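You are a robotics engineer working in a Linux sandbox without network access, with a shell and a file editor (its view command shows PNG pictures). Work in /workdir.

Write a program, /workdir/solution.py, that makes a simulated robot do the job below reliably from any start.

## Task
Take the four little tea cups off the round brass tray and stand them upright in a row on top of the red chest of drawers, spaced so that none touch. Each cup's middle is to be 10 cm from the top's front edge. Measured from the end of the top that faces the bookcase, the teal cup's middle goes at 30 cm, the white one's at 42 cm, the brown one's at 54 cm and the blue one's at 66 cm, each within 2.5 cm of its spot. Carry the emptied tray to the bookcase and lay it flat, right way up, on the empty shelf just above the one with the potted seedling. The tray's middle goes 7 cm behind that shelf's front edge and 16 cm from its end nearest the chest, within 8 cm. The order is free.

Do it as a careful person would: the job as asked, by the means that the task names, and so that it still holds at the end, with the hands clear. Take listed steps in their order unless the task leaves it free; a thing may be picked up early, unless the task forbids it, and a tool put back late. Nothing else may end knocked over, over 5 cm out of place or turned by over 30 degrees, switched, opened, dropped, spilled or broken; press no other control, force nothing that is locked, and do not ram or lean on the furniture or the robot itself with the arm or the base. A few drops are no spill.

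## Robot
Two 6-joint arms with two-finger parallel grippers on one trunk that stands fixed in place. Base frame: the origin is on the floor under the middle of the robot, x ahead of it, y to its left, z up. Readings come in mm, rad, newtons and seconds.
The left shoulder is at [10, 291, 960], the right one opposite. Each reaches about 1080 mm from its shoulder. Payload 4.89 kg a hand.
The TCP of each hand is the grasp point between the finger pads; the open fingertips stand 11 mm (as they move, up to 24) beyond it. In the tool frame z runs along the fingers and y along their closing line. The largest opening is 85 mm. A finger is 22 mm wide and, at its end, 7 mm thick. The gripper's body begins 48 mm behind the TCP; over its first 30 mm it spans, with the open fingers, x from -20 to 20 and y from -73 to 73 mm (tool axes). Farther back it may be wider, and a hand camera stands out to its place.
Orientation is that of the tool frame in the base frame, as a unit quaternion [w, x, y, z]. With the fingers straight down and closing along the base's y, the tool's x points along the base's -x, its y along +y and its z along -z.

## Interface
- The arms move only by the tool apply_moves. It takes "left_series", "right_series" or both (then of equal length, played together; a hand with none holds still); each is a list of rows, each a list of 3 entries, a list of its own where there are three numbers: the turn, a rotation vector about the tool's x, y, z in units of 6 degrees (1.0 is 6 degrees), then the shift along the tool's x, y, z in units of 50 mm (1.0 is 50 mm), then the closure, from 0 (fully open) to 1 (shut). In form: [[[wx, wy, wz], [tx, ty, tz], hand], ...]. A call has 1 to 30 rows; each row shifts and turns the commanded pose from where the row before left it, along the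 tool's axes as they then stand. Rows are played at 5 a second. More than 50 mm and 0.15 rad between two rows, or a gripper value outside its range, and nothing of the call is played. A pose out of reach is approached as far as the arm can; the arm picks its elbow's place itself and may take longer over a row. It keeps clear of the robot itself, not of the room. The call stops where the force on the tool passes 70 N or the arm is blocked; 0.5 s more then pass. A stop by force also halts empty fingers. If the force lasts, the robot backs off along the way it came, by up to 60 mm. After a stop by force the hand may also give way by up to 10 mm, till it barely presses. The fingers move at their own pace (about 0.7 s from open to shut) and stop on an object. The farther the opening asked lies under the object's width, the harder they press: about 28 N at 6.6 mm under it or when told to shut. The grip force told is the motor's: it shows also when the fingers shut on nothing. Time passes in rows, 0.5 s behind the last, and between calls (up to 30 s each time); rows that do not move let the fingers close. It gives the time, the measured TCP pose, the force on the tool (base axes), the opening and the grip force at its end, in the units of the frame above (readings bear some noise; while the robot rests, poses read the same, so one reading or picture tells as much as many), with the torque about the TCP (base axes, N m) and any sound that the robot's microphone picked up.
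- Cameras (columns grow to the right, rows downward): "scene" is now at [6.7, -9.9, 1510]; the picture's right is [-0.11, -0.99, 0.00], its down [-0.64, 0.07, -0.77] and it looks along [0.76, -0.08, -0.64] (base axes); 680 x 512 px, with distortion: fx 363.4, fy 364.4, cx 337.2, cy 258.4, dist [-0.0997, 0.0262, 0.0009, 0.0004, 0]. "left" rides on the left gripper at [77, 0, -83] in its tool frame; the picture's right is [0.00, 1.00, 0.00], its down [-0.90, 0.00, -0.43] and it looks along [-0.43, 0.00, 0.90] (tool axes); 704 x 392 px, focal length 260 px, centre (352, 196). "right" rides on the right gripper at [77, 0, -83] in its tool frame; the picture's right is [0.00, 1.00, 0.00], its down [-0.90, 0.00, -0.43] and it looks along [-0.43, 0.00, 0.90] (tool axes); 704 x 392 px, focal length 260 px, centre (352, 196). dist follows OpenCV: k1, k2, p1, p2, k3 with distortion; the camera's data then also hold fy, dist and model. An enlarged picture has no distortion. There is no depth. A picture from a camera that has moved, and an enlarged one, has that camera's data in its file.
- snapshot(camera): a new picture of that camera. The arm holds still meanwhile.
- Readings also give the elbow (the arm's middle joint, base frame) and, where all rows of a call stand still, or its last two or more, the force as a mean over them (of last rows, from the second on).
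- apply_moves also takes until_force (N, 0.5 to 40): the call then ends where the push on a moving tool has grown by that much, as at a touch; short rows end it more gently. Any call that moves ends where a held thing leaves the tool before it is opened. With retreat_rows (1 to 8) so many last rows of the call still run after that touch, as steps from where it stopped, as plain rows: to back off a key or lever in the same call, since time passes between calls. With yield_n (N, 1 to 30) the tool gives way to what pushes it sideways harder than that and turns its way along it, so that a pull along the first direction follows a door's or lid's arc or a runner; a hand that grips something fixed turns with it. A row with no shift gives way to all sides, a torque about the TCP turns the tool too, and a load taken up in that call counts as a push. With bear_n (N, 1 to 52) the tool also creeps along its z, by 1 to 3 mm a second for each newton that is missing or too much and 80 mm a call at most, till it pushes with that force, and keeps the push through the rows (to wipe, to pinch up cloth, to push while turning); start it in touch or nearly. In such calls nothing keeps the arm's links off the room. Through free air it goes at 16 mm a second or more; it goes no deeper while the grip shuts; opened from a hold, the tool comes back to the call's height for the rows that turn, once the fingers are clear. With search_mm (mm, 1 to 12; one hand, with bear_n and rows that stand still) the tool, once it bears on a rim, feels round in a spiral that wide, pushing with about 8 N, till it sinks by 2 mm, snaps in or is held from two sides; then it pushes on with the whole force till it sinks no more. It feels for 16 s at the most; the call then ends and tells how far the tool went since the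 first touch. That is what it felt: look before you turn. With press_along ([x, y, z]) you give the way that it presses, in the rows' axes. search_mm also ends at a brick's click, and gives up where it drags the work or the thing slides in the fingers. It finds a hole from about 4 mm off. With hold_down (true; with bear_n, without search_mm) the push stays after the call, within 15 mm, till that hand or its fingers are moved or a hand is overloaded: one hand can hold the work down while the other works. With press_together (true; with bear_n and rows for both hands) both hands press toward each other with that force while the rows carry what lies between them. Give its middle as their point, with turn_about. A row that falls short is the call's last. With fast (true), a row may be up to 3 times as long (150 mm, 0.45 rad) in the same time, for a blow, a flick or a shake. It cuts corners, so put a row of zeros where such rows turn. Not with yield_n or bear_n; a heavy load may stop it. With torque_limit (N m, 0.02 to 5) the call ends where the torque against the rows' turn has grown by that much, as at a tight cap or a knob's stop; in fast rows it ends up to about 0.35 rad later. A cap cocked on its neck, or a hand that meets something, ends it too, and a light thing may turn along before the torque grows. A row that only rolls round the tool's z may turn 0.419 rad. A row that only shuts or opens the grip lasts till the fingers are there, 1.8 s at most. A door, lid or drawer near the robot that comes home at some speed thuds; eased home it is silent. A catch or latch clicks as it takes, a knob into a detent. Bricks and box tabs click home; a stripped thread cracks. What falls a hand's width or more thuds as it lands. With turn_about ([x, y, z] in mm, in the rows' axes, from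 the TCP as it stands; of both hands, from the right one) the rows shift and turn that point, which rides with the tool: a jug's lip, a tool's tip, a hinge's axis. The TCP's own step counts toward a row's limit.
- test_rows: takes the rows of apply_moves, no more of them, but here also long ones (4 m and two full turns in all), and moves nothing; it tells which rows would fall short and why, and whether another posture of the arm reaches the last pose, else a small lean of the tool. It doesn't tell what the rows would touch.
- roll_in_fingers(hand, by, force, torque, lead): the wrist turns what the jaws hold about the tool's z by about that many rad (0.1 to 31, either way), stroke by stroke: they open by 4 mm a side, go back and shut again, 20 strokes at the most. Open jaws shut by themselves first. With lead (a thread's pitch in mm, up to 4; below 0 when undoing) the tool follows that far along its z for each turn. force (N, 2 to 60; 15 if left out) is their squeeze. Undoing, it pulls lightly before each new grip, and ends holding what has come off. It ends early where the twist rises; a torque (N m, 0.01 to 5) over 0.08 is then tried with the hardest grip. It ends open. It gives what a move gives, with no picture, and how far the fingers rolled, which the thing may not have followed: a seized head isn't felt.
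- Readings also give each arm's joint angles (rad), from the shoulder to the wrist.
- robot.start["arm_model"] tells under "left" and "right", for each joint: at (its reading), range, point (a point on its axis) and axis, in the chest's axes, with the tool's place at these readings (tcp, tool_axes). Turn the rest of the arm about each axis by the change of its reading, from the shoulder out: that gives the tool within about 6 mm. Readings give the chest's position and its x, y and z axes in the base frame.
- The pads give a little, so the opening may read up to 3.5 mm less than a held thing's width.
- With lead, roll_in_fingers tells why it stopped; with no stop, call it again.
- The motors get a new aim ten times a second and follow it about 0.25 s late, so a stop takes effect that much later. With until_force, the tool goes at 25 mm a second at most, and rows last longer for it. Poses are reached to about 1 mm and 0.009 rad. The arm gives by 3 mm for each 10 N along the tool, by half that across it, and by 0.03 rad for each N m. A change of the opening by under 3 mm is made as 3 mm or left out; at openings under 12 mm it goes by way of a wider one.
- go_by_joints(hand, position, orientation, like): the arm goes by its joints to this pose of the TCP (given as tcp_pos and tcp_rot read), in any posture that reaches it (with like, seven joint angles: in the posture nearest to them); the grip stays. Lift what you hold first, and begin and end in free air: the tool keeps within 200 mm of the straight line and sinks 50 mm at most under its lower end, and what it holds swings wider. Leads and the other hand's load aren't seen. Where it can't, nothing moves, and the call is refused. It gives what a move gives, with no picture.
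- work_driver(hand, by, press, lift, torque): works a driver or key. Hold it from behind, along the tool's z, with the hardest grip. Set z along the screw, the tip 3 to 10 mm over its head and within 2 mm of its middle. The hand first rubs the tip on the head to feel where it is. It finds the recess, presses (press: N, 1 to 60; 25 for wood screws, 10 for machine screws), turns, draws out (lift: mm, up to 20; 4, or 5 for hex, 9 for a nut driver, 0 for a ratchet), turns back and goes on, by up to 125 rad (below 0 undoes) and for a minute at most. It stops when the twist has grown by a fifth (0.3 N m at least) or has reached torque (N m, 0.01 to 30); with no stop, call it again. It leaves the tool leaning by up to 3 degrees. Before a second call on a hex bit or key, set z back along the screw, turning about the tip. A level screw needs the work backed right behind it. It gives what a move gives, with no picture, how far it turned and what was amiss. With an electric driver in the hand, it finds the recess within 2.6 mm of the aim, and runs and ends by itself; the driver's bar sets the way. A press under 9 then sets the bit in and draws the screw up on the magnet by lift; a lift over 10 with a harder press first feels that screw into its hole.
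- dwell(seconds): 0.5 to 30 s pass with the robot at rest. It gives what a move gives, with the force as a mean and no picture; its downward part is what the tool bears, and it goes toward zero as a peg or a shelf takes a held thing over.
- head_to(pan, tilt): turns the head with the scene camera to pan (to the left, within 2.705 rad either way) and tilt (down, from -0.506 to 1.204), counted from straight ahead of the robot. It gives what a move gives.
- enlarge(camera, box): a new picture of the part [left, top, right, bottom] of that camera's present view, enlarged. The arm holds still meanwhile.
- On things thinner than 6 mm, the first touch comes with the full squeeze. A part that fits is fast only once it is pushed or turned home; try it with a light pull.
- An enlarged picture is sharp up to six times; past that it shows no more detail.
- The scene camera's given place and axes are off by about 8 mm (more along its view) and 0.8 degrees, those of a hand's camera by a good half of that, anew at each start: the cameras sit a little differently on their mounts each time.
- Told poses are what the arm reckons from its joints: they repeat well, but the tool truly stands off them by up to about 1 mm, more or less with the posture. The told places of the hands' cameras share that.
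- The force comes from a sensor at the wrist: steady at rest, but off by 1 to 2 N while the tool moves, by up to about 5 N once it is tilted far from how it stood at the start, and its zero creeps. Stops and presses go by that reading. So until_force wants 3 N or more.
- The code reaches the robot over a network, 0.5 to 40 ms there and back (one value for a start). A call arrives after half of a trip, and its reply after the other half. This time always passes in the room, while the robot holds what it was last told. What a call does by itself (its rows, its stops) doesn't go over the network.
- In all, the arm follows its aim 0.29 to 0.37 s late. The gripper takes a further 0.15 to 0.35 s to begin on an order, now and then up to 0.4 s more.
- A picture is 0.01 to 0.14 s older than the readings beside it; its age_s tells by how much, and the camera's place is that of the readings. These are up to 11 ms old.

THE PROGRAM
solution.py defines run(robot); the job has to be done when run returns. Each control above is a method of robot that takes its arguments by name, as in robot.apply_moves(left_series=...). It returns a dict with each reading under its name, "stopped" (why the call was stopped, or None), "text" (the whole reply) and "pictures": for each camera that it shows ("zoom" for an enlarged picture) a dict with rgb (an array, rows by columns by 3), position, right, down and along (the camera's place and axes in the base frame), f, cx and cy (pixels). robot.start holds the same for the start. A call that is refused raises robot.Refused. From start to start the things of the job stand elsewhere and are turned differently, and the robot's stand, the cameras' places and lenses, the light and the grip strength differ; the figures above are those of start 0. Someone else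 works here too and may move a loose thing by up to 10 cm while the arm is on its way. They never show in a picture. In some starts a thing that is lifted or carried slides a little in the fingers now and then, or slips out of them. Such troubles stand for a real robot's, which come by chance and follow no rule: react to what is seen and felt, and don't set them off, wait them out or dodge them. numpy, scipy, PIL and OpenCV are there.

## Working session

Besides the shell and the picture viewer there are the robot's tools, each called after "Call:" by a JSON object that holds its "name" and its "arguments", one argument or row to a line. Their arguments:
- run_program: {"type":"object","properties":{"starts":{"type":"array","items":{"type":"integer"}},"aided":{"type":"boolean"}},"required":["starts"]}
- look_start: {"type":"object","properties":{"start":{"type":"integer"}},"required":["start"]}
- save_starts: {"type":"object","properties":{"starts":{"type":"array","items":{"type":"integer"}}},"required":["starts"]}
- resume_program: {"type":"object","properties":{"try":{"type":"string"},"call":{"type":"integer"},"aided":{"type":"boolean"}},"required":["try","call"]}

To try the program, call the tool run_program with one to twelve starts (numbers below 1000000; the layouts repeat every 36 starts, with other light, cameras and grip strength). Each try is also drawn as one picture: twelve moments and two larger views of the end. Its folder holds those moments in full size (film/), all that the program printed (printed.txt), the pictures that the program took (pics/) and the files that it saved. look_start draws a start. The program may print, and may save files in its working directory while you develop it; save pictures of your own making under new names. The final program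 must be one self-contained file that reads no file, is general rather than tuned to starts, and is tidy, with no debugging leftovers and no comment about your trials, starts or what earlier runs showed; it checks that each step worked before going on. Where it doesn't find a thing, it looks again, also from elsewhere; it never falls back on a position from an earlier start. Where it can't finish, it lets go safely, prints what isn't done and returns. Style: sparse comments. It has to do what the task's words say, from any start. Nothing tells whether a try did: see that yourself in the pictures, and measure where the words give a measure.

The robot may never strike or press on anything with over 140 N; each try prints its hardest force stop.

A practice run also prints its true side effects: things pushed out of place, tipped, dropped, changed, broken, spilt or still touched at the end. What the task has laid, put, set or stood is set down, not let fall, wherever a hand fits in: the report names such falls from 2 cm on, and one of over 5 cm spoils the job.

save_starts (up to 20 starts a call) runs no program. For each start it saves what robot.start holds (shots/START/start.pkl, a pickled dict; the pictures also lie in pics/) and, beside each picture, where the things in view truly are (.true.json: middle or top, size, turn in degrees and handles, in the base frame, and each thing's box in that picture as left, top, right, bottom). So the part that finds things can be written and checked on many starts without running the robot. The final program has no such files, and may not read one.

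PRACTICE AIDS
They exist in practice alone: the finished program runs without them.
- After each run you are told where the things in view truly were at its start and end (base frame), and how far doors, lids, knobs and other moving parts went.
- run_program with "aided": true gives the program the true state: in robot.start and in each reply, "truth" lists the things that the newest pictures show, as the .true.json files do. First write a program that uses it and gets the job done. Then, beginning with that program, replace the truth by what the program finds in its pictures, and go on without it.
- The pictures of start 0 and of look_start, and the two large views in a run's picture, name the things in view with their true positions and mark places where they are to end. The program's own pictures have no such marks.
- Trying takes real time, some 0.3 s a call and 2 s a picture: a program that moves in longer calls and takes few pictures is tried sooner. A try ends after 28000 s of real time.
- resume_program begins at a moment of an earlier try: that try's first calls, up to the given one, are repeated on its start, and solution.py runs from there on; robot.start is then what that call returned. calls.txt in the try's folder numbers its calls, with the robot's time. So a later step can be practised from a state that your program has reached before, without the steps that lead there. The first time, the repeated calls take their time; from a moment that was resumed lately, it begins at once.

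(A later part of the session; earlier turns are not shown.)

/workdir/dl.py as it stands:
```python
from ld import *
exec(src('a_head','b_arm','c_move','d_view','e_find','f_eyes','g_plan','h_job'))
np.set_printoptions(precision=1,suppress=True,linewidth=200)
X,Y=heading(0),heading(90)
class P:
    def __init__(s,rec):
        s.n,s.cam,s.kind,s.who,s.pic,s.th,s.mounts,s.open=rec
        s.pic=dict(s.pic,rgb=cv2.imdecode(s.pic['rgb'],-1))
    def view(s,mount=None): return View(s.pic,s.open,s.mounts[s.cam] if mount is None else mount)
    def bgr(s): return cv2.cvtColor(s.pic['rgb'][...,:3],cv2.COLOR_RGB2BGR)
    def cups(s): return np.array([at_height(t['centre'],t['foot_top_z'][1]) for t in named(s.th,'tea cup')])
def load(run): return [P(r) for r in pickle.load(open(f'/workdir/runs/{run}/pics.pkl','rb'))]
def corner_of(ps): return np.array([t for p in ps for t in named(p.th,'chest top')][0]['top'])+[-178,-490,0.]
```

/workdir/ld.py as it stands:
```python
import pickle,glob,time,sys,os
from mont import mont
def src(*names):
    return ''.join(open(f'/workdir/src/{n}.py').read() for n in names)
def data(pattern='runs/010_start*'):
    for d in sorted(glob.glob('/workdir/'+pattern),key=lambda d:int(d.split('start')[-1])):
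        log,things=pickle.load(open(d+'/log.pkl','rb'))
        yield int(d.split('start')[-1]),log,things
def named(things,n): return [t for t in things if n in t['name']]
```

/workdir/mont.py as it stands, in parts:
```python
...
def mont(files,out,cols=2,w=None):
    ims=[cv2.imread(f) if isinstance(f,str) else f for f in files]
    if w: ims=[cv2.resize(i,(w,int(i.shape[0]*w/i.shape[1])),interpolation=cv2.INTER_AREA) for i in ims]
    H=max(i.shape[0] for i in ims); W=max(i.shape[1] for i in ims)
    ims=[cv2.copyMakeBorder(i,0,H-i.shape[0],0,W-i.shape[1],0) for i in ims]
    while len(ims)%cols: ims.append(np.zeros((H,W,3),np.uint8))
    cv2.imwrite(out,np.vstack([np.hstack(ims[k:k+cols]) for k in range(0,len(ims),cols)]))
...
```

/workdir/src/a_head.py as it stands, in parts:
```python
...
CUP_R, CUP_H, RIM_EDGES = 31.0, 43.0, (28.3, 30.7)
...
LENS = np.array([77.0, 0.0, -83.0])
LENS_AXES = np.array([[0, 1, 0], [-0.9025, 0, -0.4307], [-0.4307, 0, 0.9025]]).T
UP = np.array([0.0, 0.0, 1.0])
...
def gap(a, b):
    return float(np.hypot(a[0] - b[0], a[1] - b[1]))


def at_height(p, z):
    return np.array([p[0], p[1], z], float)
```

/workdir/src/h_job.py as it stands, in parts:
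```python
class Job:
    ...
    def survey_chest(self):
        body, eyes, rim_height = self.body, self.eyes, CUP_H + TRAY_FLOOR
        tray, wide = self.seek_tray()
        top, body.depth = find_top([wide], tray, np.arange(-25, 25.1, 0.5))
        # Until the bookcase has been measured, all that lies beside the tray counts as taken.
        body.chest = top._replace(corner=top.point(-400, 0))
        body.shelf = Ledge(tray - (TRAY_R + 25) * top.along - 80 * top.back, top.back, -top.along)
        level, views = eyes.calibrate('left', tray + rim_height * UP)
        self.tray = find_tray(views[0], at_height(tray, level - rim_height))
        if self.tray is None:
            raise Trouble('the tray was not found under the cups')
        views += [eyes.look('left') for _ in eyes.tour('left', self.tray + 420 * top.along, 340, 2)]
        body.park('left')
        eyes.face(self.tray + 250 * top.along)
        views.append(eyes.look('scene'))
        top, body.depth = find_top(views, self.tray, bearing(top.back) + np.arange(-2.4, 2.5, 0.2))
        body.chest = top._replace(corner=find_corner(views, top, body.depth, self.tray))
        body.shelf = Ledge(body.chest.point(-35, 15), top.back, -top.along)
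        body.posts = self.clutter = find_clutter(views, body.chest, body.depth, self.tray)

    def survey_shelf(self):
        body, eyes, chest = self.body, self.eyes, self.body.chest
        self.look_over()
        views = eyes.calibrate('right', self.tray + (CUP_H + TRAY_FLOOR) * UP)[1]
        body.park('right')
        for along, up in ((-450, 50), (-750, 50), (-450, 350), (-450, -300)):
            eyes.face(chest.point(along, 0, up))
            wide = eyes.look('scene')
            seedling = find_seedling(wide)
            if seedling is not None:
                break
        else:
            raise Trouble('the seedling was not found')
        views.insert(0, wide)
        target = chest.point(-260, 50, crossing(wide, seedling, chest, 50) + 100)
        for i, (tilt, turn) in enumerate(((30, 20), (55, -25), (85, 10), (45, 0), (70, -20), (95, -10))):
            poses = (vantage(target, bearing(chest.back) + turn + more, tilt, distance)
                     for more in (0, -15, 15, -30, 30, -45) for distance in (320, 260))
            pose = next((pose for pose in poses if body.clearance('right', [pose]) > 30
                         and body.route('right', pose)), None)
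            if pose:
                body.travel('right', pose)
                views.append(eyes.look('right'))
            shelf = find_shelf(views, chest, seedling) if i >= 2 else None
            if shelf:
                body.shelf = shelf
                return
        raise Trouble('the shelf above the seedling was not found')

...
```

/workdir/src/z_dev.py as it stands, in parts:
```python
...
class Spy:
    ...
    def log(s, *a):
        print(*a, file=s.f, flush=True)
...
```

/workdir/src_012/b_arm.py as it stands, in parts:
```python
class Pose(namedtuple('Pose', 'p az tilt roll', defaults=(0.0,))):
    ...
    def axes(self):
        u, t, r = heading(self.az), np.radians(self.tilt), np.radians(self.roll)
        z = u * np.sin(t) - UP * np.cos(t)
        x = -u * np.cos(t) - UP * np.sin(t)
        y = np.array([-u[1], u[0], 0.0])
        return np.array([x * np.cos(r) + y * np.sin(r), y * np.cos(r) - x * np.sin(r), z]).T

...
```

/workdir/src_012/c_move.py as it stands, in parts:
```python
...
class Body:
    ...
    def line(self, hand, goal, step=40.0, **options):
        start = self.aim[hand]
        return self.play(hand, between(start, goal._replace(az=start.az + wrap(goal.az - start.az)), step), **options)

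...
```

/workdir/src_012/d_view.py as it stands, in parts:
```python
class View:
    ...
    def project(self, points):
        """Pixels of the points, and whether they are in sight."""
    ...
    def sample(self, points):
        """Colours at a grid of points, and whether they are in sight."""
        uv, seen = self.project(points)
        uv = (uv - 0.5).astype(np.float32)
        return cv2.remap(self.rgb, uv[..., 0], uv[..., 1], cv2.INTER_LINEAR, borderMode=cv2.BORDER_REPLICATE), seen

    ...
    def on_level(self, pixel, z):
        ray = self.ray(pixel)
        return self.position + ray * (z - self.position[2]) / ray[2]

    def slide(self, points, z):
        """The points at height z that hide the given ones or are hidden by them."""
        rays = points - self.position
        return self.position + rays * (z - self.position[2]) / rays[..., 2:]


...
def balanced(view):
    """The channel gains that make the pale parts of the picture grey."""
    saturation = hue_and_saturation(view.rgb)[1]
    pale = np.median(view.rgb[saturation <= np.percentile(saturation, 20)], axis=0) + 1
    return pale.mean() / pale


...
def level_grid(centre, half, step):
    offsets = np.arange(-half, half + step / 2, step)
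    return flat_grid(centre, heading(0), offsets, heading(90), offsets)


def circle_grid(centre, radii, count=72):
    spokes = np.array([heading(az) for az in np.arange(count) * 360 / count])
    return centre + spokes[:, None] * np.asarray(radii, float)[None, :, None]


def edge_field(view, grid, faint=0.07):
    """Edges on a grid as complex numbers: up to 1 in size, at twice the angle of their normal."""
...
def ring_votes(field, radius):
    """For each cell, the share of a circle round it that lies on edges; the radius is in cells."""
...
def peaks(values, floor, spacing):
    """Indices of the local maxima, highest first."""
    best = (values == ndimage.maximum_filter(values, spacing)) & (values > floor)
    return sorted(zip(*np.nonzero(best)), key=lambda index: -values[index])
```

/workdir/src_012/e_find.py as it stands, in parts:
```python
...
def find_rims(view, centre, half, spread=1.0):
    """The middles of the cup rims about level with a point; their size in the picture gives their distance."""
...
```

View /workdir/pics/m.png

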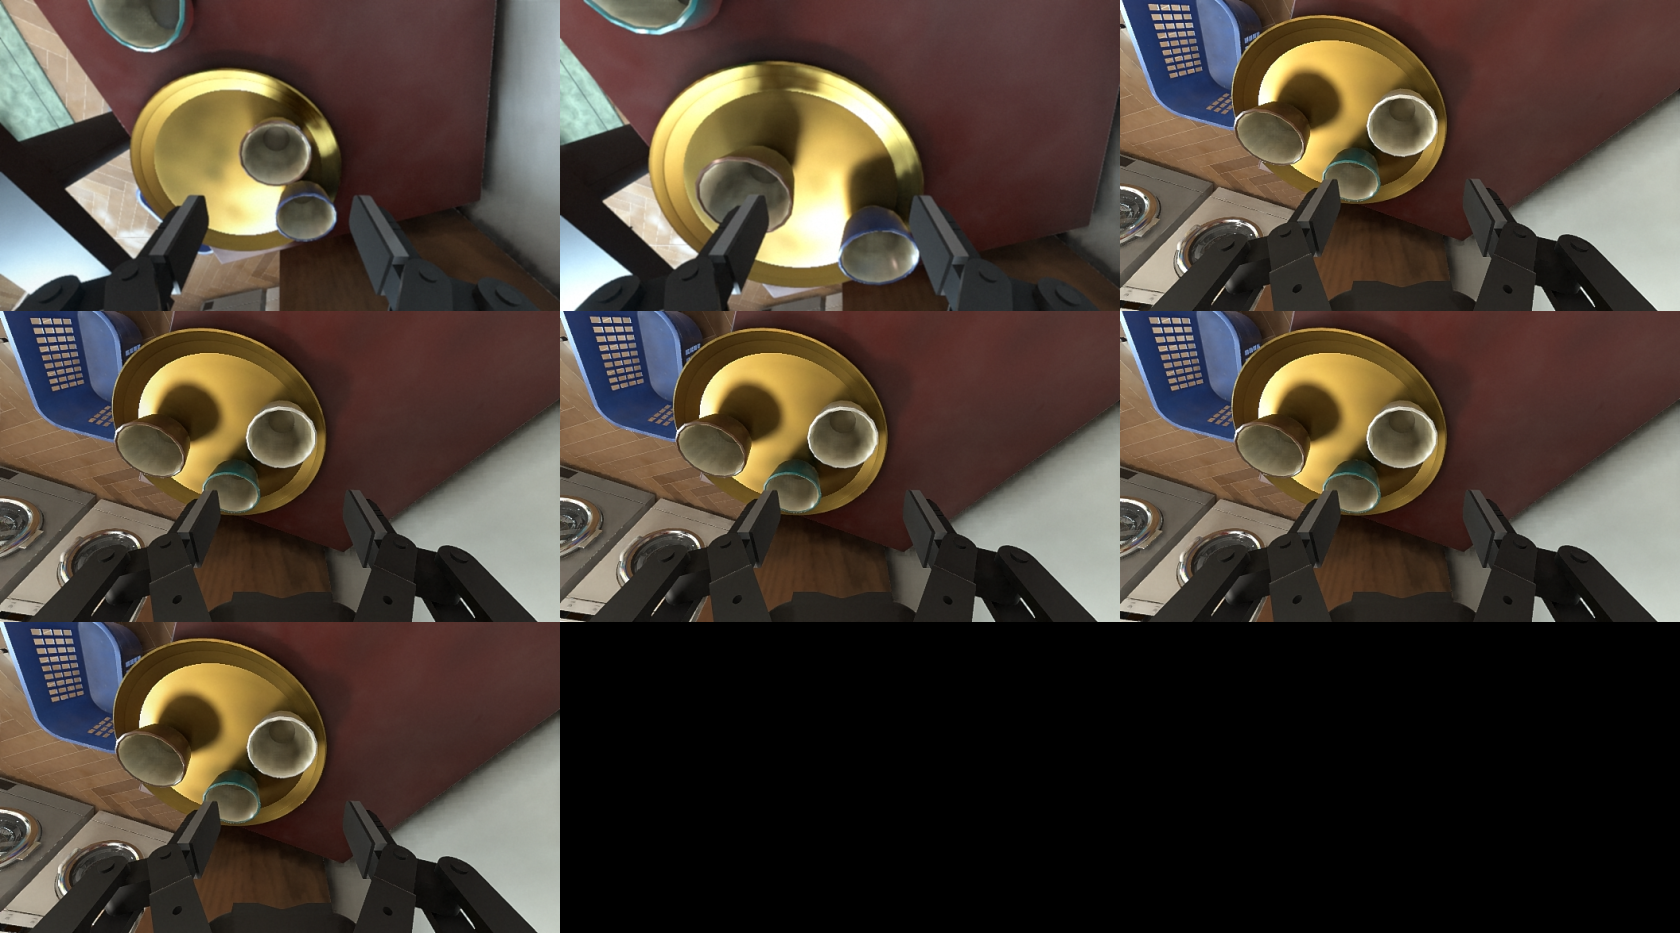

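```bash
cd /workdir && grep -E "^# (mounts|chest|seen err|tray err)" runs/013_start27/dev.txt | cut -c1-220; for s in 17 21; do grep -B8 -A3 -E "aim_at_cup" runs/013_start$s/dev.txt | grep -E "snapshot|enlarge" | cut -c1-220 | awk '{k=$0; sub(/^.*\] \[\(/,"",k); if(k!=p) print; p=k}'; done; grep -n -E "holding|carry|set_down" runs/013_start26/dev.txt | cut -c1-190 | head -40
```

```text
# mounts {'scene': array([ 0.6, -1.9, -0.7, -0. , -0. , -0. ]), 'left': array([-0.2,  0.8,  4. , -0. ,  0. , -0. ]), 'right': array([0., 0., 0., 0., 0., 0.])} res 0.42 0.17 6
# chest [ 580.3 -196.1  948.7] -0.15 362.0 21
# chest err [-8.7 -6.1 -1.3]
# seen err {'blue': array([ 4.2, -3. ]), 'teal': array([-0.7,  0.1]), 'brown': array([3.5, 0.3]), 'white': array([ 0.2, -2.6])} [ 0.7 -0.7]
# seen err {'blue': array([ 3.4, -2.3]), 'teal': array([-0.1,  1. ]), 'brown': array([3.7, 0.5]), 'white': array([-0.3, -1.2])} [1.  0.2]
# seen err {'blue': array([ 3.4, -2.3]), 'teal': array([-0. ,  0.9]), 'brown': array([3.7, 0.4]), 'white': array([2. , 0.1])} [1.  0.2]
# seen err {'blue': array([ 3.5, -2.3]), 'brown': array([3.8, 0.4]), 'teal': array([-0.1, -1.8]), 'white': array([1. , 2.1])} [1.2 0.3]
# seen err {'blue': array([ 3.4, -2.3]), 'brown': array([1.5, 1.4]), 'teal': array([ 0. , -1.7]), 'white': array([1. , 2.2])} [1.3 0.2]
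# seen err {'blue': array([ 3.5, -2.3]), 'teal': array([-0.1, -1.8]), 'white': array([1. , 2.2]), 'brown': array([-0. , -2.7])} [1.3 0.3]
# seen err {'teal': array([-0.1, -1.7]), 'white': array([0.9, 2.1]), 'blue': array([1.1, 1.6]), 'brown': array([-0. , -2.7])} [1.3 0.3]
# tray err [ 0.9 -0.1]
# seen err {'teal': array([-0. , -1.7]), 'white': array([1.1, 2.2]), 'blue': array([1.4, 1.7]), 'brown': array([ 0.3, -2.6])} [1.5 0.7]
# tray err [-4.3  1.5]
# seen err {'teal': array([-0.2, -1.7]), 'white': array([0.9, 2.2]), 'blue': array([1.3, 1.7]), 'brown': array([ 0.2, -2.6])} [-6.7  6.6]
68 108.8 enlarge scene ['see_tray', 'zoom', 'enlarge'] [('cup', [646, -76, 976], 0), ('cup', [655, -150, 976], 0), ('cup', [730, -55, 976], 0), ('cup', [740, -140, 976], 0), ('ray', [707, -120, 959], 0)]
88 141.4 enlarge scene ['see_tray', 'zoom', 'enlarge'] [('cup', [646, -76, 976], 0), ('cup', [655, -150, 976], 0), ('cup', [736, 178, 971], 0), ('cup', [740, -140, 976], 0), ('ray', [707, -120, 959], 0)]
95 149.6 snapshot left ['move_cup', 'aim_at_cup', 'look'] [('cup', [697, -82, 976], 0), ('cup', [655, -150, 976], 0), ('cup', [736, 178, 971], 0), ('cup', [740, -140, 976], 0), ('ray', [707, -120, 959], 0)]
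121 192.9 enlarge scene ['see_tray', 'zoom', 'enlarge'] [('cup', [697, -82, 976], 0), ('cup', [733, 299, 971], 0), ('cup', [736, 178, 971], 0), ('cup', [740, -140, 976], 0), ('ray', [707, -120, 959], 0)]
145 228.9 enlarge scene ['see_tray', 'zoom', 'enlarge'] [('cup', [734, 418, 971], 0), ('cup', [733, 299, 971], 0), ('cup', [736, 178, 971], 0), ('cup', [740, -140, 976], 0), ('ray', [707, -120, 959], 0)]
65 107.1 enlarge scene ['see_tray', 'zoom', 'enlarge'] [('cup', [695, -90, 976], 0), ('cup', [624, -113, 976], 0), ('cup', [733, -167, 976], 0), ('cup', [651, -194, 976], 0), ('ray', [664, -158, 959], 0)]
85 139.4 enlarge scene ['see_tray', 'zoom', 'enlarge'] [('cup', [689, 420, 971], 0), ('cup', [624, -113, 976], 0), ('cup', [733, -167, 976], 0), ('cup', [651, -194, 976], 0), ('ray', [664, -158, 959], 0)]
92 148.1 snapshot left ['move_cup', 'aim_at_cup', 'look'] [('cup', [689, 420, 971], 0), ('cup', [668, -130, 976], 0), ('cup', [733, -167, 976], 0), ('cup', [651, -194, 976], 0), ('ray', [664, -158, 959], 0)]
120 189.4 enlarge scene ['see_tray', 'zoom', 'enlarge'] [('cup', [689, 420, 971], 0), ('cup', [688, 301, 971], 0), ('cup', [733, -167, 976], 0), ('cup', [651, -194, 976], 0), ('ray', [664, -158, 959], 0)]
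144 222.4 enlarge scene ['see_tray', 'zoom', 'enlarge'] [('cup', [689, 420, 971], 0), ('cup', [688, 301, 971], 0), ('cup', [733, -167, 976], 0), ('cup', [689, 59, 971], 0), ('ray', [664, -158, 959], 0)]
73:71 113.2 left 5 ['move_cup', 'holding', 'line'] [728.9, -55.5, 991.4] F [0.0, 0.3, 1.7] T [-0.03, -0.03, 0.0] w 76.4 0.1  
74:72 115.3 left 1 ['move_cup', 'holding', 'jaws'] [728.8, -55.4, 991.9] F [0.0, 0.5, 1.2] T [-0.05, -0.01, 0.0] w 59.2 20.5  
75:73 117.1 left 5 ['move_cup', 'holding', 'carry'] [729.3, -54.8, 1017.8] F [0.1, -0.3, 3.4] T [-0.08, -0.07, 0.01] w 48.8 1.3 stopped in row 5 (left hand): the held thing left the tool; th
76:74 118.5 left 1 ['move_cup', 'holding', 'jaws'] [729.3, -54.8, 1017.8] F [-0.3, 0.9, 0.6] T [-0.13, -0.06, -0.02] w 76.8 0.1  
89:85 135.1 left 5 ['move_cup', 'holding', 'line'] [727.7, -48.7, 992.1] F [0.1, 0.4, 1.8] T [-0.03, 0.0, 0.0] w 76.8 0.1  
90:86 137.0 left 1 ['move_cup', 'holding', 'jaws'] [727.6, -48.5, 992.2] F [0.1, -0.3, 1.6] T [0.06, -0.01, -0.02] w 57.6 20.3  
91:87 138.6 left 5 ['move_cup', 'holding', 'carry'] [728.2, -48.1, 1015.7] F [-0.2, 0.2, 0.4] T [-0.02, -0.02, -0.03] w 57.2 20.4  
92:88 142.1 left 14 ['move_cup', 'carry'] [732.2, 180.6, 1042.6] F [-0.6, -0.4, 0.0] T [0.05, -0.09, -0.03] w 56.8 19.7  
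96:92 145.8 left 9 ['move_cup', 'carry'] [734.0, 180.6, 1008.1] F [0.5, 0.6, 2.8] T [-0.12, 0.0, -0.01] w 56.8 19.7 stopped in row 9 (left hand): the force on the tool changed by as much as 
97:93 150.9 left 22 ['move_cup', 'holding'] [726.8, -48.6, 1011.9] F [-0.6, -0.6, 1.3] T [0.09, -0.09, 0.0] w 56.4 18.3  
98:94 152.0 left 2 ['holding', 'set_down', 'line'] [727.2, -48.8, 1011.8] F [-0.9, 0.2, 1.7] T [-0.01, -0.17, 0.01] w 56.4 19.1 stopped in row 2 (left hand): the force on the tool changed by
99:95 153.2 left 1 ['move_cup', 'holding', 'jaws'] [728.0, -48.5, 1011.9] F [-0.8, 0.6, 1.1] T [-0.09, -0.12, 0.0] w 76.4 0.0  
112:106 170.4 left 5 ['move_cup', 'holding', 'line'] [722.1, -44.0, 991.8] F [-0.1, 0.2, 1.6] T [-0.03, -0.04, 0.02] w 76.4 0.1  
113:107 171.8 left 1 ['move_cup', 'holding', 'jaws'] [722.1, -44.1, 992.1] F [-0.3, 0.2, 2.1] T [-0.08, -0.07, 0.02] w 59.6 16.0  
114:108 174.1 left 5 ['move_cup', 'holding', 'carry'] [721.5, -45.3, 1016.1] F [0.4, 0.2, 0.2] T [-0.04, 0.02, -0.01] w 59.6 20.6  
115:109 177.5 left 14 ['move_cup', 'carry'] [732.8, 181.4, 1042.7] F [0.2, 0.7, -0.3] T [-0.07, 0.01, -0.02] w 59.6 20.7  
119:113 181.4 left 9 ['move_cup', 'carry'] [733.2, 180.1, 998.1] F [-0.5, 0.7, 0.5] T [-0.11, -0.08, 0.0] w 59.6 21.5  
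135:128 202.9 left 5 ['move_cup', 'holding', 'line'] [646.8, -73.8, 991.8] F [-0.2, 0.7, 1.0] T [-0.12, -0.03, 0.0] w 76.4 0.1  
136:129 204.2 left 1 ['move_cup', 'holding', 'jaws'] [646.8, -73.8, 992.1] F [0.1, 0.6, 1.7] T [-0.11, 0.04, 0.0] w 60.4 19.4  
137:130 205.8 left 5 ['move_cup', 'holding', 'carry'] [647.2, -73.6, 1016.1] F [0.0, 0.4, -0.6] T [-0.05, -0.02, -0.02] w 60.4 19.0  
138:131 211.4 left 25 ['move_cup', 'carry'] [731.4, 420.6, 1043.7] F [-0.1, -0.2, 0.4] T [0.03, -0.04, -0.01] w 59.2 20.4  
142:135 215.4 left 9 ['move_cup', 'carry'] [732.4, 421.3, 998.1] F [-0.1, 0.9, 0.2] T [-0.11, -0.05, 0.0] w 59.2 20.3  
159:152 239.2 left 5 ['move_cup', 'holding', 'line'] [656.9, -149.2, 991.5] F [-0.5, 0.0, 1.4] T [0.0, -0.09, -0.01] w 76.0 0.0  
160:153 240.6 left 1 ['move_cup', 'holding', 'jaws'] [656.9, -149.1, 991.7] F [-0.5, 0.3, 2.1] T [-0.01, -0.09, 0.0] w 61.6 20.7  
161:154 242.2 left 5 ['move_cup', 'holding', 'carry'] [656.6, -150.2, 1016.2] F [-0.1, 0.0, 0.0] T [-0.01, -0.01, -0.01] w 61.6 20.3  
162:155 248.9 left 30 ['move_cup', 'carry'] [696.8, 85.5, 1043.6] F [-0.9, -0.7, 1.0] T [0.1, -0.15, -0.01] w 61.6 21.0  
163:156 254.4 left 24 ['move_cup', 'carry'] [731.7, 300.2, 1042.3] F [-0.4, -0.3, 0.2] T [0.04, -0.07, -0.01] w 61.6 20.4  
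167:160 258.1 left 9 ['move_cup', 'carry'] [732.9, 300.5, 998.2] F [-0.4, 0.1, 0.7] T [-0.01, -0.06, 0.02] w 61.6 20.6  
184:177 282.2 left 5 ['move_cup', 'holding', 'line'] [740.0, -138.1, 992.3] F [-1.6, 0.5, 1.6] T [-0.05, -0.18, 0.03] w 76.4 0.1  
185:178 284.3 left 1 ['move_cup', 'holding', 'jaws'] [740.3, -138.0, 992.3] F [-0.8, 0.6, 1.2] T [-0.07, -0.08, 0.0] w 59.2 20.5  
186:179 286.0 left 5 ['move_cup', 'holding', 'carry'] [739.3, -138.2, 1016.5] F [-1.3, 0.3, 1.8] T [0.0, -0.16, 0.01] w 59.2 20.3  
187:180 289.0 left 12 ['move_cup', 'carry'] [735.4, 59.7, 1042.4] F [-0.4, 0.2, 1.0] T [0.01, -0.06, -0.01] w 59.2 20.5  
191:184 292.8 left 9 ['move_cup', 'carry'] [734.9, 60.0, 998.2] F [-1.2, 0.3, 1.7] T [-0.01, -0.11, 0.0] w 59.2 19.9  
218:210 329.1 right 23 ['carry_tray', 'travel'] [537.4, -119.5, 1058.3] F [-2.1, -2.7, 0.9] T [0.1, 0.06, 0.41] w 40.0 0.1  
219:211 329.1 snapshot right ['carry_tray', 'confirm_tray', 'look'] [('cup', [731, 418, 971], 0), ('cup', [731, 301, 971], 0), ('cup', [732, 179, 971], 0), ('cup', [735, 59, 971], 0), ('ray'
221:212 331.4 right 5 ['carry_tray', 'line'] [536.0, -118.0, 979.4] F [-1.3, -2.7, 2.0] T [0.11, 0.28, 0.42] w 40.0 0.0  
222:213 334.4 right 11 ['carry_tray', 'holding', 'line'] [592.1, -117.2, 959.0] F [-2.2, -2.2, 1.3] T [0.05, 0.14, 0.36] w 40.0 0.1  
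223:214 336.1 right 1 ['carry_tray', 'holding', 'jaws'] [592.4, -117.2, 959.1] F [-0.3, -1.7, 3.0] T [0.21, 0.31, 0.24] w 9.6 20.7  
224:215 337.7 right 5 ['carry_tray', 'holding', 'carry'] [592.0, -117.9, 983.2] F [-1.2, -2.1, -3.9] T [0.08, 0.64, 0.32] w 10.0 20.5  
225:216 344.4 right 30 ['carry_tray', 'carry'] [481.9, -286.3, 1196.5] F [-1.3, -0.8, -4.3] T [0.16, 0.56, 0.23] w 10.4 20.2  
```

```bash
cd /workdir && sed -n '70,120p' runs/013_start26/dev.txt | grep -E "snapshot|enlarge" | cut -c1-200; cat > t14.py <<'E'
from dl import *
ps=load(sys.argv[1]); ns=list(map(int,sys.argv[2:]))
mont([p.bgr() for n in ns for p in ps if p.n==n],'pics/m.png',3,w=520)
E
python t14.py 013_start26 69 83 89 91 110 112
```

```text
69 110.5 snapshot left ['move_cup', 'aim_at_cup', 'look'] [('cup', [646, -76, 976], 0), ('cup', [655, -150, 976], 0), ('cup', [730, -55, 976], 0), ('cup', [740, -140, 976], 0), ('ray', [707, -120, 959
78 124.8 enlarge scene ['see_tray', 'zoom', 'enlarge'] [('cup', [646, -76, 976], 0), ('cup', [655, -150, 976], 0), ('cup', [727, -50, 976], 0), ('cup', [740, -140, 976], 0), ('ray', [707, -120, 959], 
81 131.2 snapshot left ['move_cup', 'aim_at_cup', 'look'] [('cup', [646, -76, 976], 0), ('cup', [655, -150, 976], 0), ('cup', [727, -50, 976], 0), ('cup', [740, -140, 976], 0), ('ray', [707, -120, 959
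83 132.3 snapshot left ['move_cup', 'aim_at_cup', 'look'] [('cup', [646, -76, 976], 0), ('cup', [655, -150, 976], 0), ('cup', [727, -50, 976], 0), ('cup', [740, -140, 976], 0), ('ray', [707, -120, 959
89 142.1 snapshot left ['move_cup', 'confirm_neighbours', 'look'] [('cup', [646, -76, 976], 0), ('cup', [655, -150, 976], 0), ('cup', [730, 181, 1007], 5), ('cup', [740, -140, 976], 0), ('ray', [707, 
91 143.4 enlarge scene ['confirm_neighbours', 'zoom', 'enlarge'] [('cup', [646, -76, 976], 0), ('cup', [655, -150, 976], 0), ('cup', [730, 181, 1007], 5), ('cup', [740, -140, 976], 0), ('ray', [707, -
99 160.0 enlarge scene ['see_tray', 'zoom', 'enlarge'] [('cup', [646, -76, 976], 0), ('cup', [655, -150, 976], 0), ('cup', [721, -46, 976], 0), ('cup', [740, -140, 976], 0), ('ray', [707, -120, 959], 
102 166.5 snapshot left ['move_cup', 'aim_at_cup', 'look'] [('cup', [646, -76, 976], 0), ('cup', [655, -150, 976], 0), ('cup', [721, -46, 976], 0), ('cup', [740, -140, 976], 0), ('ray', [707, -120, 95
104 167.6 snapshot left ['move_cup', 'aim_at_cup', 'look'] [('cup', [646, -76, 976], 0), ('cup', [655, -150, 976], 0), ('cup', [721, -46, 976], 0), ('cup', [740, -140, 976], 0), ('ray', [707, -120, 95
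110 177.5 snapshot left ['move_cup', 'confirm_neighbours', 'look'] [('cup', [646, -76, 976], 0), ('cup', [655, -150, 976], 0), ('cup', [732, 180, 1027], 0), ('cup', [740, -140, 976], 0), ('ray', [707,
112 178.9 enlarge scene ['confirm_neighbours', 'zoom', 'enlarge'] [('cup', [646, -76, 976], 0), ('cup', [655, -150, 976], 0), ('cup', [732, 180, 1027], 0), ('cup', [740, -140, 976], 0), ('ray', [707, 
```

View /workdir/pics/m.png

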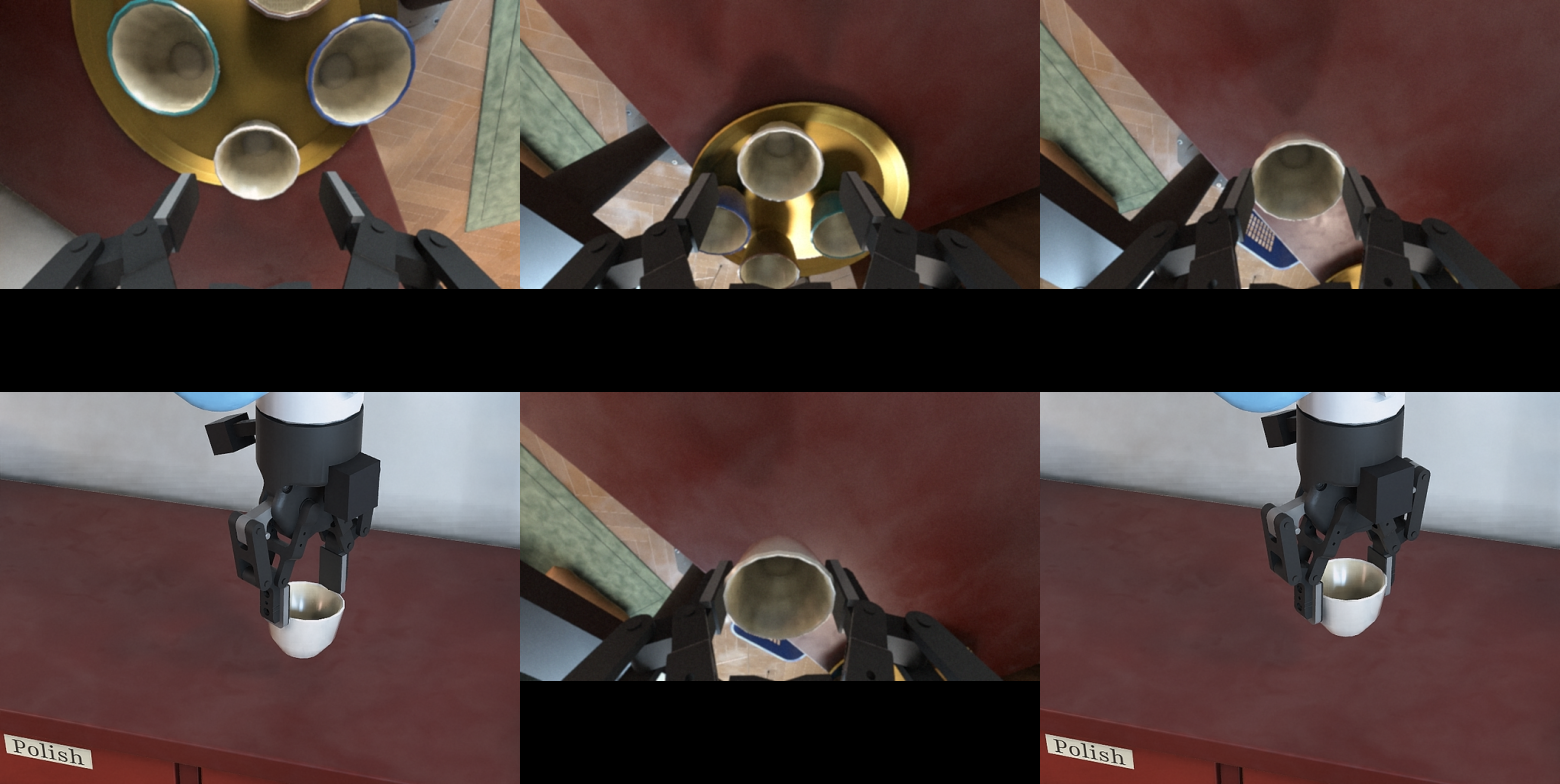

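```bash
cd /workdir && cat > t15.py <<'E'
from dl import *
for run in sys.argv[1:]:
    out=[]
    for p in load(run):
        if 'confirm_neighbours' not in p.who or p.cam=='scene': continue
        v=p.view(); ax=v.axes@LENS_AXES.T; tcp=v.position-ax@LENS; nominal=tcp-5*ax[:,2]
        t=min(named(p.th,'tea cup'),key=lambda t:gap(t['centre'],tcp)); true=np.array(t['centre'])+21.5*UP
        r=find_rims(v,nominal,60,1.25)
        out.append('%s t%d | %s'%((true-nominal).round(),t['tilt'],[list((q-true).round().astype(int).tolist()) for q in r]))
    print(run[9:],' ;; '.join(out))
E
python t15.py $(cd runs; ls -d 013_start*); sed -n '58,62p' runs/013_start23/calls.txt | cut -c1-300
cp solution.py sol_013.py; cat > solution.py <<'E'
def run(robot):
    s=robot.start
    print(s['right_joint angles'], s['right_elbow'], s['right_tcp_pos'], s['right_tcp_rot'])
    import numpy as np
    from scipy.spatial.transform import Rotation
    w,x,y,z=s['right_tcp_rot']; R=Rotation.from_quat([x,y,z,w])
    for d in ([-10,10,-30],[0,0,30],[30,0,0]):
        r=robot.test_rows(right_series=[[[0,0,0],(R.inv().apply(d)/50).tolist(),0]]*2)
        print({k:v for k,v in r.items() if k!='pictures'})
E
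```

```text
17 [-4.  4. 15.] t4 | [] ;; [-3.  6. 16.] t0 | [] ;; [-6. -0. 16.] t1 | [] ;; [-8. -1. 16.] t5 | []
18 [-1. -1. -3.] t1 | [[-2, -1, -2]] ;; [-1. -3. -3.] t1 | [[-1, 0, -1]] ;; [-1.  2. -3.] t0 | [[-2, 1, -2]] ;; [-3. -2. -2.] t0 | [[-1, -1, -2]]
19 [ 3. -4. -9.] t1 | [[0, 0, -1]] ;; [-5. -7. -9.] t0 | [[-1, -1, -2]] ;; [ 5. -3. -9.] t2 | [[1, 0, 0]] ;; [ 7. -6. -7.] t4 | [[0, 1, -1]]
20 [ 4. -0.  2.] t1 | [[1, 0, 2]] ;; [-3.  4.  2.] t0 | [[0, 1, 1]] ;; [-2. -4.  3.] t0 | [[-1, 6, -21]] ;; [0. 5. 1.] t0 | [[0, 1, 1]] ;; [ 1. -3.  4.] t1 | [[3, 3, -22]]
21 [4. 1. 3.] t1 | [[1, -1, -2]] ;; [-2.  3.  4.] t0 | [[0, 1, -3]] ;; [ 3. -0.  3.] t1 | [[-1, 0, 0]] ;; [-2.  2.  2.] t0 | [[-2, 3, -21]]
23 
24 [ 2. -5. -9.] t0 | [[-1, 0, -3]] ;; [ 4. -5. -9.] t1 | [[-1, 0, -3]] ;; [-3. -3. -9.] t0 | [[-2, 0, -3]] ;; [-0. -7. -9.] t0 | [[-1, 0, -2]]
25 [-3.  4.  2.] t1 | [[0, 2, 3]] ;; [ 2. -3.  3.] t1 | [] ;; [3. 2. 2.] t0 | [[2, 2, 2]] ;; [-0. -5.  4.] t1 | [[-4, 4, -24]]
26 [ -1.   3. -16.] t5 | [[0, -2, -6]] ;; [1. 1. 4.] t0 | [[-5, -7, -17]] ;; [-0.  1.  3.] t1 | [[0, -1, -4]] ;; [ 2. -1.  3.] t1 | [[-1, 1, -5]] ;; [-2.  0.  3.] t0 | [[2, -2, -4]]
27 [6. 7. 3.] t0 | [] ;; [8. 1. 4.] t0 | [] ;; [ 6. -1.  4.] t0 | [[-16, 3, -21]] ;; [ 1. 10.  4.] t1 | []
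28 [-5. -0.  9.] t0 | [[8, -5, -35]] ;; [-2.  2. 10.] t1 | [] ;; [-6. -0.  8.] t0 | [] ;; [-6.  3.  8.] t0 | []
29 [ 2.  1. -9.] t0 | [[0, 0, -1]]
58 98.5 s apply_moves
59 98.5 s snapshot
60 103.3 s apply_moves
61 104.2 s apply_moves
62 105.1 s apply_moves
```

Call:
{"name": "resume_program", "arguments": {
  "try": "runs/013_start23",
  "call": 60
}}

```text
start 23: the program ran to its end; ended at 104 s after 3 calls; force stops 0; side effects: none; picture: runs/014_start23/film.png
truly, at the start (base frame, mm): tea cup middle [694.0, -25.0, 976.0], turned 25.0 degrees; apothecary chest top top [767.0, 300.0, 950.0], turned -90.0 degrees; tea cup middle [631.0, -64.0, 976.0], turned 25.0 degrees; tea cup middle [749.0, -92.0, 976.0], turned 25.0 degrees; tea cup middle [676.0, -137.0, 976.0], turned 25.0 degrees; offering tray middle [680.0, -99.0, 959.0], turned 25.0 degrees; bookcase fourth shelf top [792.0, -640.0, 1140.0], turned -90.0 degrees
truly, at the end (base frame, mm): tea cup middle [694.0, -25.0, 976.0], turned 25.0 degrees; apothecary chest top top [767.0, 300.0, 950.0], turned -90.0 degrees; tea cup middle [631.0, -64.0, 976.0], turned 25.0 degrees; tea cup middle [749.0, -92.0, 976.0], turned 25.0 degrees; tea cup middle [676.0, -137.0, 976.0], turned 25.0 degrees; offering tray middle [680.0, -99.0, 959.0], turned 25.0 degrees; bookcase fourth shelf top [792.0, -640.0, 1140.0], turned -90.0 degrees; apothecary chest polish drawer middle [717.0, 418.0, 847.0], slid to 0.0 (shut 0.0, open 230.0); book middle [763.0, -567.0, 923.0], turned 0.0 degrees; book middle [766.0, -445.0, 904.0], turned 0.0 degrees; book middle [768.0, -528.0, 896.0], turned 0.0 degrees; book middle [764.0, -364.0, 910.0], turned 0.0 degrees; book middle [779.0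, -484.0, 896.0], turned 0.0 degrees; book middle [778.0, -603.0, 922.0], turned 0.0 degrees; book middle [785.0, -407.0, 915.0], turned 0.0 degrees; apothecary chest holders drawer middle [717.0, 418.0, 708.0], slid to 0.0 (shut 0.0, open 230.0)
truly, parts that move: apothecary chest polish drawer slides from 0 (shut) to 230 (open) mm: 0 at the start, 0 to 0 on the way, 0 at the end; apothecary chest holders drawer slides from 0 (shut) to 230 (open) mm: 0 at the start, 0 to 0 on the way, 0 at the end; apothecary chest letters drawer slides from 0 (shut) to 230 (open) mm: 0 at the start, 0 to 0 on the way, 0 at the end; apothecary chest odds drawer slides from 0 (shut) to 230 (open) mm: 0 at the start, 0 to 0 on the way, 0 at the end; apothecary chest gifts drawer slides from 0 (shut) to 230 (open) mm: 0 at the start, 0 to 0 on the way, 0 at the end; apothecary chest keys drawer slides from 0 (shut) to 230 (open) mm: 0 at the start, 0 to 0 on the way, 0 at the end; apothecary chest tickets drawer slides from 0 (shut) to 230 (open) mm: 0 at the start, 0 to 0 on the way, 0 at the end
[-1.285, -0.963, 0.0, 2.494, 1.599, 0.895, -1.461] [-32.1, -82.9, 1203.1] [377.4, -488.5, 1036.7] [0.331, -0.093, 0.938, 0.034]
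{'stopped': None, 'text': "right hand would fall short: row 1, 2 (row 1: the arm would meet the robot's body; short by 33.0 mm and 0.0 rad; another posture of the arm reaches the last pose)", 'right hand would fall short': "row 1, 2 (row 1: the arm would meet the robot's body; short by 33.0 mm and 0.0 rad; another posture of the arm reaches the last pose)"}
{'stopped': None, 'text': 'every row is in reach', 'every row is in reach': ''}
{'stopped': None, 'text': 'every row is in reach', 'every row is in reach': ''}
```

```bash
cd /workdir && cat > t16.py <<'E'
from dl import *
rows=[]
for d in sorted(glob.glob('runs/01[1-3]_start*')):
    run=d[5:]; ps=load(run); last=ps[-1].mounts
    for p in ps:
        use=[w for w in ('aim_at_cup','move_cup','see_tray','look_over','calibrate','confirm_neighbours') if w in p.who]
        if not use or not len(p.cups()): continue
        use='conf' if 'confirm_neighbours' in p.who else 'aim' if 'move_cup' in p.who else 'cal' if 'calibrate' in p.who else 'over'
        v=p.view(last[p.cam]); cups=p.cups()
        if use=='aim':
            tcp=v.position-v.axes@LENS_AXES.T@LENS; c=min(cups,key=lambda c:gap(c,tcp)); half=130
        elif use=='cal': c=cups.mean(0); half=135
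        elif use=='conf' and p.cam!='scene': c=v.position-v.axes@LENS_AXES.T@LENS; half=200
        else: c=v.on_level(v.middle,975); half=200
        if c[2]>1050 and use!='conf' or (use=='over' and c[0]>1100): continue
        grid=level_grid(at_height(c,996),half,1.0); field,seen=edge_field(v,grid); votes=ring_votes(field,np.mean(RIM_EDGES))
        for k in peaks(votes,0.33,55):
            q=grid[k]; err=min(gap(q,v.slide(c,996)) for c in cups)
            rgb,s=v.sample(level_grid(q,15,3.0)); m=np.median(rgb[s],axis=0) if s.any() else np.ones(3)
            vis=v.project(circle_grid(q,[30.]))[1].mean()
            rows.append((run,p.n,use,p.cam,votes[k],err,vis,*m,*balanced(v)))
pickle.dump(rows,open('rims.pkl','wb'))
E
time python t16.py; cat > t17.py <<'E'
import pickle,numpy as np,cv2
rows=pickle.load(open('rims.pkl','rb'))
import matplotlib; matplotlib.use('Agg'); import matplotlib.pyplot as plt
f,ax=plt.subplots(2,4,figsize=(16,8))
for i,use in enumerate(('cal','over','aim','conf')):
    a=np.array([r[4:] for r in rows if r[2]==use]); t=a[:,1]<12
    rgb=np.log(a[:,3:6]+16)
    for k,(m,c) in enumerate(((t,'g'),(~t,'r'))):
        ax[0,i].scatter(a[m,0],(rgb[m,0]-rgb[m,2]),c=c,s=5); ax[1,i].scatter(a[m,0],a[m,2]+np.random.rand(m.sum())*.02,c=c,s=5)
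    ax[0,i].set_title(use)
plt.savefig('pics/m.png')
E
python t17.py
```

```text
real	0m52.768s
user	0m52.486s
sys	0m1.170s
Traceback (most recent call last):
  File "/workdir/t17.py", line 3, in <module>
    import matplotlib; matplotlib.use('Agg'); import matplotlib.pyplot as plt
    ^^^^^^^^^^^^^^^^^
ModuleNotFoundError: No module named 'matplotlib'
```

```bash
cd /workdir && cat > t17.py <<'E'
import pickle,numpy as np,cv2
rows=pickle.load(open('rims.pkl','rb'))
im=np.full((800,1600,3),255,np.uint8)
for i,use in enumerate(('cal','over','aim','conf')):
    a=np.array([r[4:] for r in rows if r[2]==use]); t=a[:,1]<12
    rgb=np.log(a[:,3:6]+16)
    for x,r,tt,vis in zip(a[:,0],rgb,t,a[:,2]):
        c=(0,160,0) if tt else (0,0,255)
        cv2.circle(im,(int(i*400+(x-.3)*550),int(350-(r[0]-r[2])*200)),2,c,-1)
        cv2.circle(im,(int(i*400+(x-.3)*550),int(700-(r[0]-r[1])*400)),2,c,-1)
    cv2.putText(im,use,(i*400+150,20),0,.7,(0,0,0))
    for v in (.3,.5,.7): cv2.line(im,(int(i*400+(v-.3)*550),0),(int(i*400+(v-.3)*550),800),(0,0,0) if v==.3 else (200,200,200))
for y in (350,250,150,700,600,500): cv2.line(im,(0,y),(1600,y),(200,200,200))
cv2.imwrite('pics/m.png',im)
E
python t17.py
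```

```text
(no output)
```

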